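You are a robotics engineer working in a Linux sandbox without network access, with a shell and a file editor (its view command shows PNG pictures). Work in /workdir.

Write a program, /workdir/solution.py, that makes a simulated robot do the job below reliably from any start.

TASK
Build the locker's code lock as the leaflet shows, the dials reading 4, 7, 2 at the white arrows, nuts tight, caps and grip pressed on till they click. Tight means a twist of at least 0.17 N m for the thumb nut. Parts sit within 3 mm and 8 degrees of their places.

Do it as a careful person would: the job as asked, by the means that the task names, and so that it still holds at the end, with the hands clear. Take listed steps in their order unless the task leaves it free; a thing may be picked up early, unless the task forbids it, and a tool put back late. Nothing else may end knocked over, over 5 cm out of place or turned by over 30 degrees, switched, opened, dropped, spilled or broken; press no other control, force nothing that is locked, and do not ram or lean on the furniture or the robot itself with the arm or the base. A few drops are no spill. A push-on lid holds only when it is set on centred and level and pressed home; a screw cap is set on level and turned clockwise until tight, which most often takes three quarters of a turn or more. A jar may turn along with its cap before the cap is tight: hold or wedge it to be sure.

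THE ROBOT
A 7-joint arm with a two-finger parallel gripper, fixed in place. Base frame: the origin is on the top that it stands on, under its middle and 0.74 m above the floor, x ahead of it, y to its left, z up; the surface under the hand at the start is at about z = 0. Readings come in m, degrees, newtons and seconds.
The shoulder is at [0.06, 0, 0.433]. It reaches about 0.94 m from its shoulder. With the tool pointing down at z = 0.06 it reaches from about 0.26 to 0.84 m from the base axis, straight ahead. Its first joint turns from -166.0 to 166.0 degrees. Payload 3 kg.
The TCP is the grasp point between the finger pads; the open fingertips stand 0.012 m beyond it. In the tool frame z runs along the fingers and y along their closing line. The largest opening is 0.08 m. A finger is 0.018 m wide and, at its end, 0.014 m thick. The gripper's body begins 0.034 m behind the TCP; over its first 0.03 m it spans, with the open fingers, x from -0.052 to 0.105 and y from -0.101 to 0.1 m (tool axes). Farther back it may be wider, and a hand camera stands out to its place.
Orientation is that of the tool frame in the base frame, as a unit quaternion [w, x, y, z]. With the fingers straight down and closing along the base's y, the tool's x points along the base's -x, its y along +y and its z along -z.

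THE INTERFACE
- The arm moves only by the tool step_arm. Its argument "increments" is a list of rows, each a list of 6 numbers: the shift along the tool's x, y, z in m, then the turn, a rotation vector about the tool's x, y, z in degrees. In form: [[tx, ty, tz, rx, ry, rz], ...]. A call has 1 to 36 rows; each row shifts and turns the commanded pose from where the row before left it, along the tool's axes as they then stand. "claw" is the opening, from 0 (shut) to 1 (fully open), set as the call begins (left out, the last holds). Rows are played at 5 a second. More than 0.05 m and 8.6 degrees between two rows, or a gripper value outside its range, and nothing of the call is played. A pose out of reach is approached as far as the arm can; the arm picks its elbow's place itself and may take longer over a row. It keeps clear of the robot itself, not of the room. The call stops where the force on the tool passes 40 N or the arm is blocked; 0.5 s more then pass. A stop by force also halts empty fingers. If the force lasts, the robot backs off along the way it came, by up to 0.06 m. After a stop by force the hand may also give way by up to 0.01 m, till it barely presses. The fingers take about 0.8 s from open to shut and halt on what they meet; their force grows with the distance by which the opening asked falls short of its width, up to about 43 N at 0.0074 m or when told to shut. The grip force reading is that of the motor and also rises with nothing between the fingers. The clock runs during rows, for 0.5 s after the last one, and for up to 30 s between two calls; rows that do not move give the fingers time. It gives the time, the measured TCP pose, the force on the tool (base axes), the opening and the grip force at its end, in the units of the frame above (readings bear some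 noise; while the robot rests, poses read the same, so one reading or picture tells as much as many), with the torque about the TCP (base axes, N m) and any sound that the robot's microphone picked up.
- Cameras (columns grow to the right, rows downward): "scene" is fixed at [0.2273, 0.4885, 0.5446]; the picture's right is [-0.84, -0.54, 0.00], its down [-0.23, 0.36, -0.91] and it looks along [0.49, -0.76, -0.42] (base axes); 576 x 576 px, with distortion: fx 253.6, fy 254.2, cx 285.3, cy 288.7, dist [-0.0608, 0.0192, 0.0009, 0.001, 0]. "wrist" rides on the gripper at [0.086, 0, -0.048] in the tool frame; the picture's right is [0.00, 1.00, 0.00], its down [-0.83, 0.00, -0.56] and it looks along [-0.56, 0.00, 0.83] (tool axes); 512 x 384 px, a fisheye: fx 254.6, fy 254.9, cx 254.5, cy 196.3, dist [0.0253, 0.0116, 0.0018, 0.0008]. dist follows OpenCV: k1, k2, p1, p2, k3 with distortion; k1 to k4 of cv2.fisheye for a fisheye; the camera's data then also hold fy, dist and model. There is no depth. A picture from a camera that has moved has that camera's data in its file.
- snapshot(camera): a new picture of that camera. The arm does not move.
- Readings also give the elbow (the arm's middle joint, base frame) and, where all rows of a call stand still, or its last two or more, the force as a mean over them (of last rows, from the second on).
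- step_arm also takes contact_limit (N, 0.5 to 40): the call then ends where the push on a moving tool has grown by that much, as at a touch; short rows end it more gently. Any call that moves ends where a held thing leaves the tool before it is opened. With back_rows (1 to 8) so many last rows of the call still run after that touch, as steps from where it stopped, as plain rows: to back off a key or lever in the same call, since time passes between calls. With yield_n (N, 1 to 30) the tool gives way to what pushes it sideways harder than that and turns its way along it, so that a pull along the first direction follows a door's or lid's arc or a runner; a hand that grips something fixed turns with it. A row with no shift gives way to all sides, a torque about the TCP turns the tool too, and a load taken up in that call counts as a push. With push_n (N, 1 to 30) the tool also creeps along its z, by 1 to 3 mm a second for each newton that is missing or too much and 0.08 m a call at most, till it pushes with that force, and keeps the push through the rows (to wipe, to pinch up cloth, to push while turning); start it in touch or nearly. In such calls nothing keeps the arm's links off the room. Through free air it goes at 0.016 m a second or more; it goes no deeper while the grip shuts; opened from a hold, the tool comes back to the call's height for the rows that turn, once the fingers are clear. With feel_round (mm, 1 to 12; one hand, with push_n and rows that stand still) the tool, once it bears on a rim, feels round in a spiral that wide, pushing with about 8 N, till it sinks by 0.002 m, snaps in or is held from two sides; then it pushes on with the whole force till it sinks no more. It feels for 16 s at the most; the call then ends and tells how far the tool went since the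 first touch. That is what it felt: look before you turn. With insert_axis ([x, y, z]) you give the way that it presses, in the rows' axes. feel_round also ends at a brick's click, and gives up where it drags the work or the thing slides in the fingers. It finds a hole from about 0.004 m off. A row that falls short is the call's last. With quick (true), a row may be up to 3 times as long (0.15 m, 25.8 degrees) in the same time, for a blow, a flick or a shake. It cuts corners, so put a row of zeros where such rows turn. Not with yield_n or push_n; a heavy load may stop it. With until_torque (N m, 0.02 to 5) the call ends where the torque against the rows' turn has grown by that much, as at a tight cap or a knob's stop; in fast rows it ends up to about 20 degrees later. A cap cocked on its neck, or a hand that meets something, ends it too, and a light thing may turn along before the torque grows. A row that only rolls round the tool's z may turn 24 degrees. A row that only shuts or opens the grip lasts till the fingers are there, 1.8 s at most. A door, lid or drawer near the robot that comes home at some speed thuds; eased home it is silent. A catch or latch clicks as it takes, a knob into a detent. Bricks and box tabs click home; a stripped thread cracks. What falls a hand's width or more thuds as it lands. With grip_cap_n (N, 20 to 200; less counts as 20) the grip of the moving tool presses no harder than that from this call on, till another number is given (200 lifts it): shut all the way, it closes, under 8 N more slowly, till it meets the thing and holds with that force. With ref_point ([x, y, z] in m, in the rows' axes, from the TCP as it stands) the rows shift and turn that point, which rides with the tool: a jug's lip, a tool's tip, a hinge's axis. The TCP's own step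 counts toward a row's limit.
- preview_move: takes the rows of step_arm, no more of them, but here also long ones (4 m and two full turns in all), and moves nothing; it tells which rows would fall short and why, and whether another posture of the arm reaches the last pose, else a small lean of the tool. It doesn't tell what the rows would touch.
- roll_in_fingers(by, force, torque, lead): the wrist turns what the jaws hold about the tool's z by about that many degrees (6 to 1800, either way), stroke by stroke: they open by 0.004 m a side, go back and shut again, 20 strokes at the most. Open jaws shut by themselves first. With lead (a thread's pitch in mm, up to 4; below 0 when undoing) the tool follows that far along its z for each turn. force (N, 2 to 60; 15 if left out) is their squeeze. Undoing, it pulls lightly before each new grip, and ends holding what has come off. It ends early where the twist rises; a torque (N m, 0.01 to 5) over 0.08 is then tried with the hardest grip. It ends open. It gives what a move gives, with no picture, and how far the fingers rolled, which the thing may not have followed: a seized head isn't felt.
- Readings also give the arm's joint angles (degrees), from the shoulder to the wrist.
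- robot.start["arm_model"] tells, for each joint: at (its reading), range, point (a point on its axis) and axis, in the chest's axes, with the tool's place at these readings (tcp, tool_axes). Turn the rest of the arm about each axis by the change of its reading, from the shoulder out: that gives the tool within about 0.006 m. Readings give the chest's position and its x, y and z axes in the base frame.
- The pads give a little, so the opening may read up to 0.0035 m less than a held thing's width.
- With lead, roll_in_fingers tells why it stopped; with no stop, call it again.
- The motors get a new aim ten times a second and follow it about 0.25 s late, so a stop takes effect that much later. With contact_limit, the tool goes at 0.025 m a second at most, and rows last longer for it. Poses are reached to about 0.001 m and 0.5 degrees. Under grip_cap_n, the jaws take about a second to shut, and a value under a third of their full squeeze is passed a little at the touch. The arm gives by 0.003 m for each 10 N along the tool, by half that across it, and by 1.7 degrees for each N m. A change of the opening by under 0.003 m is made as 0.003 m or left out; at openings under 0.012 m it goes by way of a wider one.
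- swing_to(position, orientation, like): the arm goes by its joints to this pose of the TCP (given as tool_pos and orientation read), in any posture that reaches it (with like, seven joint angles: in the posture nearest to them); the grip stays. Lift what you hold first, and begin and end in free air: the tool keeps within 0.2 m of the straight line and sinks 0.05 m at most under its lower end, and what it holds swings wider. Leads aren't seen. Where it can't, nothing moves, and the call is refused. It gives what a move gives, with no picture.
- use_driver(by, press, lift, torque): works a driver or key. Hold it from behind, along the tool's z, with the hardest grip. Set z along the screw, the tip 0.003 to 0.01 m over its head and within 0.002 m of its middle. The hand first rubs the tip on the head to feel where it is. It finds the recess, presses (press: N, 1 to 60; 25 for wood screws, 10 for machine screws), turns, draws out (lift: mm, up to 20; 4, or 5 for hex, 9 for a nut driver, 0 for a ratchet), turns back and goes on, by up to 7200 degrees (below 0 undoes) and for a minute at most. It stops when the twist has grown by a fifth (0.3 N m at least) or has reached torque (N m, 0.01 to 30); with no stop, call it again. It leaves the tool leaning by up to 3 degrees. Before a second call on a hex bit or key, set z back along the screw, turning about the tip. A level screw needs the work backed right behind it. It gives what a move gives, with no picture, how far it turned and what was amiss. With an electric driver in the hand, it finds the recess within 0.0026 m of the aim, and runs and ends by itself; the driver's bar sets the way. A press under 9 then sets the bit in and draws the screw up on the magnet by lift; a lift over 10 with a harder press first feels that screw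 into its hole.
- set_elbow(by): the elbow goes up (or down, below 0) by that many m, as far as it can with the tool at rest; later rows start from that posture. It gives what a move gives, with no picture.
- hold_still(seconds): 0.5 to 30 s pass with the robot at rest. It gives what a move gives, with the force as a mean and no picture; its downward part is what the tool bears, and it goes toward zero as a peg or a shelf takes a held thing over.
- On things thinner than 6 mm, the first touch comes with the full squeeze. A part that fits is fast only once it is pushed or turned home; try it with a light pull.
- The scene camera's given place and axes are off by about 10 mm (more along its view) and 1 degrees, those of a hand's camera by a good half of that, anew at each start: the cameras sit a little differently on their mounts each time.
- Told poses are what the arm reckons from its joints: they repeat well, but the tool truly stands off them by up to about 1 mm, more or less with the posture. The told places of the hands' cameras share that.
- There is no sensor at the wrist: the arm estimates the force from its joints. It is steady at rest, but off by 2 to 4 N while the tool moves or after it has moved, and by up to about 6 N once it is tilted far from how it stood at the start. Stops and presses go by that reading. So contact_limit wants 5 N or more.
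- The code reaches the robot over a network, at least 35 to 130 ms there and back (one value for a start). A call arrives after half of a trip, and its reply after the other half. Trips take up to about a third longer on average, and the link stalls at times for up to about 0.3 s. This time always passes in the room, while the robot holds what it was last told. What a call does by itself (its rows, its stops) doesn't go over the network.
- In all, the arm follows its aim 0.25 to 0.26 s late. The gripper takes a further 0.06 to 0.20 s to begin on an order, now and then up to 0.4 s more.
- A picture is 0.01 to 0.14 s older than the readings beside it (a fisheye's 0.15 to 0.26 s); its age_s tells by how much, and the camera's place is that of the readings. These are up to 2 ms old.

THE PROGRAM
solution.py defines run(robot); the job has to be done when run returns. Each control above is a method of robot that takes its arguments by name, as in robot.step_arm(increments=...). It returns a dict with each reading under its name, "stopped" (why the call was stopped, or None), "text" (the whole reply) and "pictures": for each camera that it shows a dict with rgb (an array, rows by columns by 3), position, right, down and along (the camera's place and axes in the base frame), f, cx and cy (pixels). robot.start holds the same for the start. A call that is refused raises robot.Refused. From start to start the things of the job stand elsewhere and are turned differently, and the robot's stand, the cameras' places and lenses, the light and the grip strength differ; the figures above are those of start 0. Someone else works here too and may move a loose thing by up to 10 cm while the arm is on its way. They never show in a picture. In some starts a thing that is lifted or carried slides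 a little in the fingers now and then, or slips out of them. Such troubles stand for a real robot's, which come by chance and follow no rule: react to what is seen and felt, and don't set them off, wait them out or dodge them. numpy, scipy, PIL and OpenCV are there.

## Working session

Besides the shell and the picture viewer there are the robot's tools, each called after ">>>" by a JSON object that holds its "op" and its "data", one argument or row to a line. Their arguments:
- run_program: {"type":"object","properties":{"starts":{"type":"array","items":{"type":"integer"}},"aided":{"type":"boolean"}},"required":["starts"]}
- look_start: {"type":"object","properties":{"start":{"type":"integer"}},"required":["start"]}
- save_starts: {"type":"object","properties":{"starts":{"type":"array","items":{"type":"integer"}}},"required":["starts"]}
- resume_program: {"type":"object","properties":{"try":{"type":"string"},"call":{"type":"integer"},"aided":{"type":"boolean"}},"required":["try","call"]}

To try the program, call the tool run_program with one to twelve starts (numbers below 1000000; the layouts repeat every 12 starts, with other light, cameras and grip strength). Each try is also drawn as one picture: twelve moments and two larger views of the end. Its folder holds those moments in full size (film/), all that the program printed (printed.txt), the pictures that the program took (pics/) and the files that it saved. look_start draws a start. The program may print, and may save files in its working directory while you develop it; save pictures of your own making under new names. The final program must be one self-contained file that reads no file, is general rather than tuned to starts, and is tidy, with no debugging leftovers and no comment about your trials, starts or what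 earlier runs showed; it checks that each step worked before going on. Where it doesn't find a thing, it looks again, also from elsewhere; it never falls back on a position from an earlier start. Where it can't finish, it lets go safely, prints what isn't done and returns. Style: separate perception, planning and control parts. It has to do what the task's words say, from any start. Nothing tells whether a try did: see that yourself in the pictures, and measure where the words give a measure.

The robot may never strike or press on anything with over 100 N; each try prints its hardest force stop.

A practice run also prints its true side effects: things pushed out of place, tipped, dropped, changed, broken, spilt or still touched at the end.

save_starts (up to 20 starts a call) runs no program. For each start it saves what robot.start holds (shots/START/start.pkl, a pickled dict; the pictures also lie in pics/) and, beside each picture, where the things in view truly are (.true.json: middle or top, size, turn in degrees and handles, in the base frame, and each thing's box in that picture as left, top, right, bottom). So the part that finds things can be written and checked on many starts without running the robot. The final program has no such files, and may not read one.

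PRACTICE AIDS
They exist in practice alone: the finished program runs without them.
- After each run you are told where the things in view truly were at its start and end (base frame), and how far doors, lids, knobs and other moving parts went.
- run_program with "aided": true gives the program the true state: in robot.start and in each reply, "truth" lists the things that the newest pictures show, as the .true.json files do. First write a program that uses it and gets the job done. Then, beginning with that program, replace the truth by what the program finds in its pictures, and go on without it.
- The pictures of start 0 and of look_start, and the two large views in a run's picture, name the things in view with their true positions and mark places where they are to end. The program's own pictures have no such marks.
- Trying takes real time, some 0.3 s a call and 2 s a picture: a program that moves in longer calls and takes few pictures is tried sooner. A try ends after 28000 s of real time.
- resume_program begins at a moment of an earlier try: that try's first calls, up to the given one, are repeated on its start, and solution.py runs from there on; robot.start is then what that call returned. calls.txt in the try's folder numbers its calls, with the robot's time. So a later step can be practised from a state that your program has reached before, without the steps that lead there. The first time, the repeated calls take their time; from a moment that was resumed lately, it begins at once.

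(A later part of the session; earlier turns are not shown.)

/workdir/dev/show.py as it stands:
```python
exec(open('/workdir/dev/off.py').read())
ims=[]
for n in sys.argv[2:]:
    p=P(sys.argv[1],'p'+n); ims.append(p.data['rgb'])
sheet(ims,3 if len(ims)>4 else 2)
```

>>> {"op": "resume_program", "data": {
  "try": "030_start50",
  "call": 33
}}

```text
start 50: the program ran to its end; ended at 468 s after 203 calls; force stops 0; side effects: none; picture: runs/031_start50/film.png
truly, at the start (base frame, m): small locker door middle [0.502, 0.111, 0.042], turned -135.0 degrees; lock bolt middle [0.81, 0.25, 0.035], turned -135.0 degrees; lock cover middle [0.429, -0.182, 0.024], turned -135.0 degrees; notched wheel middle [0.607, 0.274, 0.029], turned -85.0 degrees; number dial middle [0.411, -0.066, 0.018], turned -115.0 degrees; notched wheel middle [0.657, 0.225, 0.029], turned -170.0 degrees; number dial middle [0.362, -0.116, 0.018], turned 145.0 degrees; notched wheel middle [0.707, 0.176, 0.029], turned -35.0 degrees; number dial middle [0.313, -0.166, 0.018], turned -5.0 degrees; dial cap middle [0.358, -0.013, 0.019], turned -135.0 degrees; dial cap middle [0.316, -0.056, 0.019], turned -135.0 degrees; dial cap middle [0.273, -0.099, 0.019], turned -135.0 degrees; thumb nut middle [0.72, 0.275, 0.019], turned -135.0 degrees; thumb nut middle [0.766, 0.321, 0.019], turned -135.0 degrees; bolt grip middle [0.671, 0.324, 0.021], turned -135.0 degrees
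truly, at the end (base frame, m): small locker door middle [0.502, 0.111, 0.042], turned -135.0 degrees; lock cover middle [0.429, -0.182, 0.024], turned -135.0 degrees; notched wheel middle [0.557, 0.29, 0.024], turned 22.0 degrees; number dial middle [0.439, -0.003, 0.032], turned -107.0 degrees; notched wheel middle [0.605, 0.188, 0.043], turned -173.0 degrees; number dial middle [0.548, -0.005, 0.018], turned 8.0 degrees; notched wheel middle [0.523, 0.13, 0.046], turned -38.0 degrees; number dial middle [0.313, -0.166, 0.018], turned -5.0 degrees; dial cap middle [0.358, -0.013, 0.019], turned -135.0 degrees; dial cap middle [0.316, -0.056, 0.019], turned -135.0 degrees; dial cap middle [0.273, -0.099, 0.019], turned -135.0 degrees; thumb nut middle [0.495, 0.258, 0.019], turned -98.0 degrees; thumb nut middle [0.662, 0.072, 0.019], turned 161.0 degrees; bolt grip middle [0.687, 0.389, 0.02], turned -136.0 degrees; cream work board middle [0.523, 0.09, 0.01], turned -135.0 degrees; code lock leaflet middle [0.746, -0.095, 0.133], turned -137.0 degrees
Not done: the bolt, the left wheel, the middle wheel, the right wheel, the cover, the left nut, the right nut, the left dial, the middle dial, the right dial, the left cap, the middle cap, the right cap, the grip
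```

```bash
cd /workdir && ls runs | tail -3 && grep -E "DROP|SETBACK|pic|!!" runs/031_start50/log.txt | cut -c1-150
```

```text
030_start50
030_start51
031_start50
  pic 1 inspect c5 J 13 63 4 69 4 61 27
  pic 2 grasp c9 J 22 50 -1 101 1 29 85
DROP wheel -127 20 lean 0 tilt 0
  pic 3 build c18 J 1 35 9 112 14 39 57
  pic 4 build c22 J 19 36 1 118 -1 26 -40
  pic 5 inspect c24 J 33 58 -2 79 -6 56 -25
  pic 6 grasp c26 J 29 63 -4 71 7 78 2
DROP wheel -200 -90 lean 32 tilt 88
  pic 7 build c38 J 21 47 5 89 7 56 34
  pic 8 build c42 J 30 39 2 112 -2 29 -73
  pic 9 inspect c44 J 31 54 -9 90 -12 39 -71
  pic 10 grasp c46 J 20 54 -5 93 8 33 -59
DROP wheel -30 0 lean 0 tilt 0
  pic 11 build c56 J 38 28 -12 125 -9 38 -41
  pic 12 build c60 J 14 26 1 140 -2 15 -178
  pic 13 inspect c65 J -41 28 20 152 51 7 31
  pic 14 grasp c69 J -11 35 0 154 1 -9 74
DROP dial 125 35 lean 0 tilt 0
  pic 15 build c78 J -31 15 18 149 21 25 42
  pic 16 build c82 J -1 18 1 156 -1 5 -44
  pic 17 inspect c84 J 13 27 -19 152 -13 12 -36
  pic 18 grasp c87 J -3 34 -10 146 -47 28 -8
DROP dial 60 140 lean 32 tilt 88
  SETBACK the arm fell short
  SETBACK the arm fell short
  SETBACK the arm fell short
  SETBACK the arm fell short
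  SETBACK the arm fell short
  pic 19 inspect c123 J 11 65 5 68 12 52 64
  pic 20 grasp c125 J 26 64 -4 77 5 39 80
DROP thumb nut -105 -45 lean 0 tilt 0
  pic 21 build c134 J 7 31 8 118 14 39 48
  pic 22 build c138 J 24 31 1 128 -2 21 -49
  pic 23 inspect c142 J 38 66 -8 68 -11 44 -93
  pic 24 grasp c144 J 40 72 -19 69 -24 28 -93
DROP thumb nut -100 140 lean 32 tilt 88
  pic 25 build c157 J 17 48 -4 85 -7 59 -34
  pic 26 build c161 J 8 39 0 112 -0 29 -164
  pic 27 inspect c163 J 45 48 -12 111 -7 12 -128
  pic 28 grasp c166 J 42 57 -16 96 -57 12 -75
DROP grip -330 -80 lean 32 tilt 87
  pic 29 build c178 J 46 54 -7 77 -12 51 -78
  pic 30 build c182 J 31 57 3 77 -4 46 -172
  pic 31 build c184 J 28 38 3 101 -3 41 -175
  pic 32 build c186 J 19 50 -2 80 2 50 -171
  pic 33 build c188 J 27 18 0 139 0 24 -161
  pic 34 build c190 J 13 27 -3 122 3 31 -181
  pic 35 build c194 J 23 2 -3 165 1 13 -109
  pic 36 build c196 J 8 13 -8 146 5 21 -132
  pic 37 build c200 J 1 -3 -7 170 -11 43 -4
  pic 38 build c202 J -10 8 -11 155 6 17 -35
```

View /workdir/runs/031_start50/film.png

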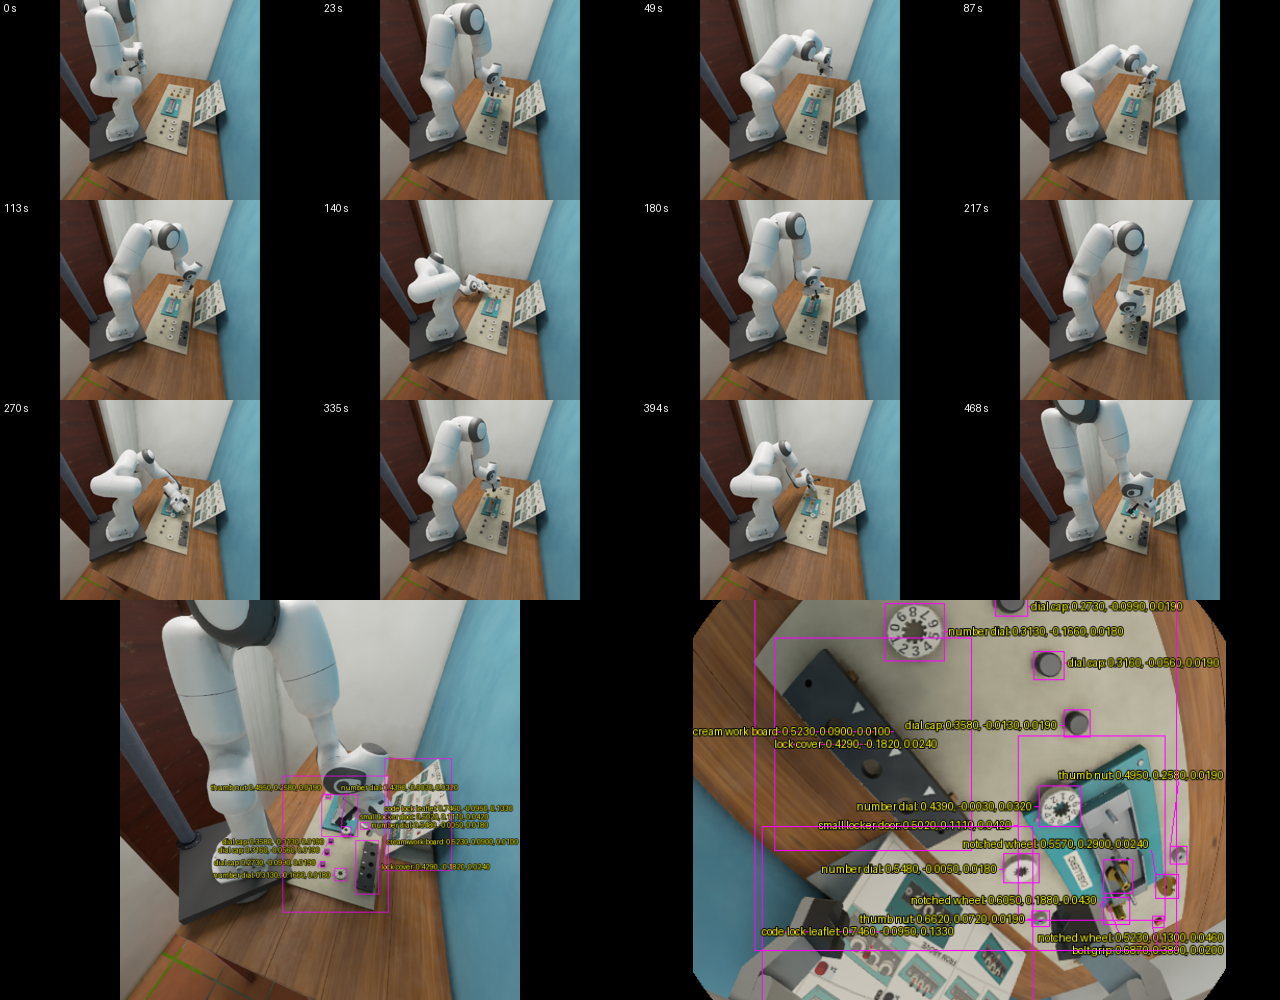

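```bash
cd /workdir && grep -E "TRAVEL|SWING" runs/031_start50/log.txt | cut -c1-900; python3 dev/show.py 031 3 4 7 8 11 12 15 16 21
```

```text
    TRAVEL the arm fell short from 535.7 -7.8 232.5 h-61(rel -60) lean 21 [30.4, 29.4, -22.7, 113.5, 163.3, -32.6, -94.6] to 535.7 -7.8 265.5 h-61(rel -60) lean 21 at 534.7 -8.9 241.9 h-60(rel -59) lean 22 time: 276.0 | tool_pos: [0.5347, -0.0089, 0.2419] | orientation: [0.167, 0.493, 0.849, -0.086] | wrist_force: [-2.6, 1.4, 0.1] | torque: [-0.13, -0.22, 0.08] | opening: 0.07 | gripper_force: 0.0 | joint angles: [30.9, 27.9, -23.0, 114.3, 162.3, -32.9, -94.3] | elbow: [0.2609, 0.0832, 0.6771] | out of reach, approached as far as the arm can: row 1 (row 1: joint 5, 6 at its end (1 is at the shoulder); short by 0.024 m and 1.0 degrees) | joints allow a turn about the tool's z of: [210.0, -120.0] | chest position: [-0.0001, -0.0, 0.433] | chest axes: [[1.0, 0.0, 0.0], [0.0, 1.0, 0.0], [0.0, 0.0, 1.0]]
    TRAVEL the arm fell short from 533.2 -9.3 249.4 h-60(rel -59) lean 22 [31.3, 26.5, -23.4, 115.2, 161.6, -32.8, -93.7] to 533.2 -9.3 303.5 h-60(rel -59) lean 22 at 532.6 -10.3 256.5 h-60(rel -59) lean 22 time: 279.6 | tool_pos: [0.5326, -0.0103, 0.2565] | orientation: [0.175, 0.495, 0.848, -0.077] | wrist_force: [1.2, 2.2, -0.1] | torque: [-0.12, 0.21, -0.03] | opening: 0.07 | gripper_force: 0.0 | joint angles: [33.6, 25.6, -26.3, 115.7, 163.4, -32.5, -95.5] | elbow: [0.249, 0.0821, 0.6861] | out of reach, approached as far as the arm can: row 1 (row 1: joint 5, 6 at its end (1 is at the shoulder); short by 0.019 m and 1.0 degrees) | joints allow a turn about the tool's z of: [210.0, -110.0] | chest position: [-0.0001, -0.0, 0.433] | chest axes: [[1.0, 0.0, 0.0], [0.0, 1.0, 0.0], [0.0, 0.0, 1.0]]
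    TRAVEL the arm fell short from 531.3 -10.1 263.3 h-60(rel -58) lean 22 [33.5, 24.4, -26.1, 116.1, 162.8, -33.1, -95.8] to 531.3 -10.1 305.1 h-60(rel -58) lean 22 at 530.4 -11.0 272.0 h-60(rel -58) lean 22 time: 283.3 | tool_pos: [0.5304, -0.011, 0.272] | orientation: [0.179, 0.492, 0.849, -0.073] | wrist_force: [0.8, 1.2, 0.6] | torque: [-0.04, 0.11, -0.18] | opening: 0.07 | gripper_force: 0.0 | joint angles: [33.8, 22.9, -26.4, 116.8, 162.2, -33.2, -95.4] | elbow: [0.2391, 0.076, 0.695] | out of reach, approached as far as the arm can: row 1 (row 1: joint 5, 6 at its end (1 is at the shoulder); short by 0.012 m and 1.0 degrees) | joints allow a turn about the tool's z of: [210.0, -110.0] | chest position: [-0.0001, -0.0, 0.433] | chest axes: [[1.0, 0.0, 0.0], [0.0, 1.0, 0.0], [0.0, 0.0, 1.0]]
    TRAVEL the arm fell short from 528.8 -12.0 280.4 h-59(rel -58) lean 23 [37.8, 21.8, -31.0, 117.7, 164.0, -32.5, -97.6] to 528.8 -12.0 303.3 h-59(rel -58) lean 23 at 528.4 -12.6 285.7 h-59(rel -58) lean 23 time: 287.2 | tool_pos: [0.5284, -0.0126, 0.2857] | orientation: [0.186, 0.489, 0.849, -0.067] | wrist_force: [-1.4, 2.9, 0.8] | torque: [-0.33, -0.04, -0.31] | opening: 0.07 | gripper_force: 0.0 | joint angles: [37.7, 21.1, -31.0, 117.7, 163.7, -33.1, -97.7] | elbow: [0.2281, 0.0759, 0.7019] | out of reach, approached as far as the arm can: row 1 (row 1: joint 5, 6 at its end (1 is at the shoulder); short by 0.018 m and 0.0 degrees) | joints allow a turn about the tool's z of: [210.0, -110.0] | chest position: [-0.0001, -0.0, 0.433] | chest axes: [[1.0, 0.0, 0.0], [0.0, 1.0, 0.0], [0.0, 0.0, 1.0]]
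    TRAVEL the arm fell short from 527.8 -12.7 290.5 h-59(rel -58) lean 23 [38.6, 20.4, -31.6, 118.2, 162.7, -33.2, -96.7] to 527.8 -12.7 305.5 h-59(rel -58) lean 23 at 525.9 -13.3 297.9 h-59(rel -57) lean 24 time: 291.9 | tool_pos: [0.5259, -0.0133, 0.2979] | orientation: [0.196, 0.487, 0.849, -0.062] | wrist_force: [0.3, 1.5, 0.8] | torque: [0.19, -0.03, 0.09] | opening: 0.07 | gripper_force: 0.1 | joint angles: [42.1, 19.4, -35.7, 118.9, 164.4, -32.8, -98.9] | elbow: [0.217, 0.0771, 0.709] | out of reach, approached as far as the arm can: row 1 (row 1: joint 5, 6 at its end (1 is at the shoulder); short by 0.007 m and 1.0 degrees) | joints allow a turn about the tool's z of: [210.0, -110.0] | chest position: [-0.0001, -0.0, 0.433] | chest axes: [[1.0, 0.0, 0.0], [0.0, 1.0, 0.0], [0.0, 0.0, 1.0]]
    SWING from 42.2 18.7 -35.8 119.3 164.0 -32.4 -98.5 to 17.5 20.3 -0.4 110.3 0.4 49.4 75.6 off 0.5
```

View /tmp/l1.png

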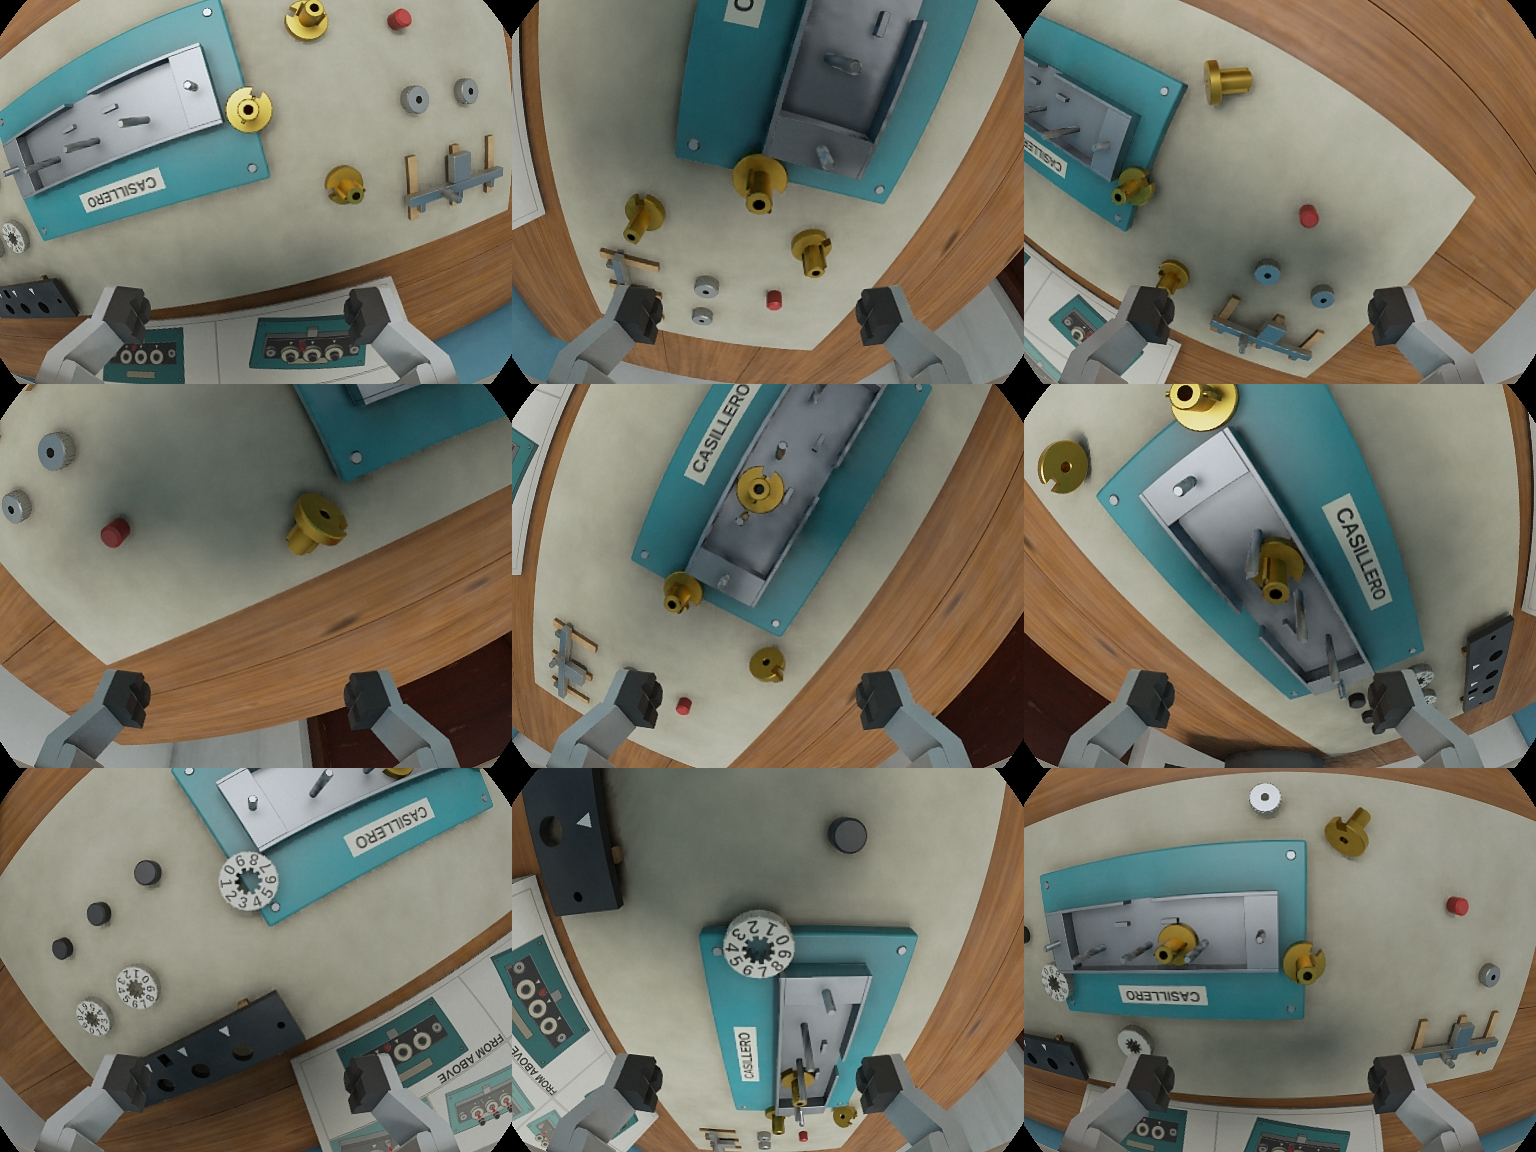

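```bash
cd /workdir
python3 dev/show.py 031 25 26 29 30 33 34
```

```text
(no output)
```

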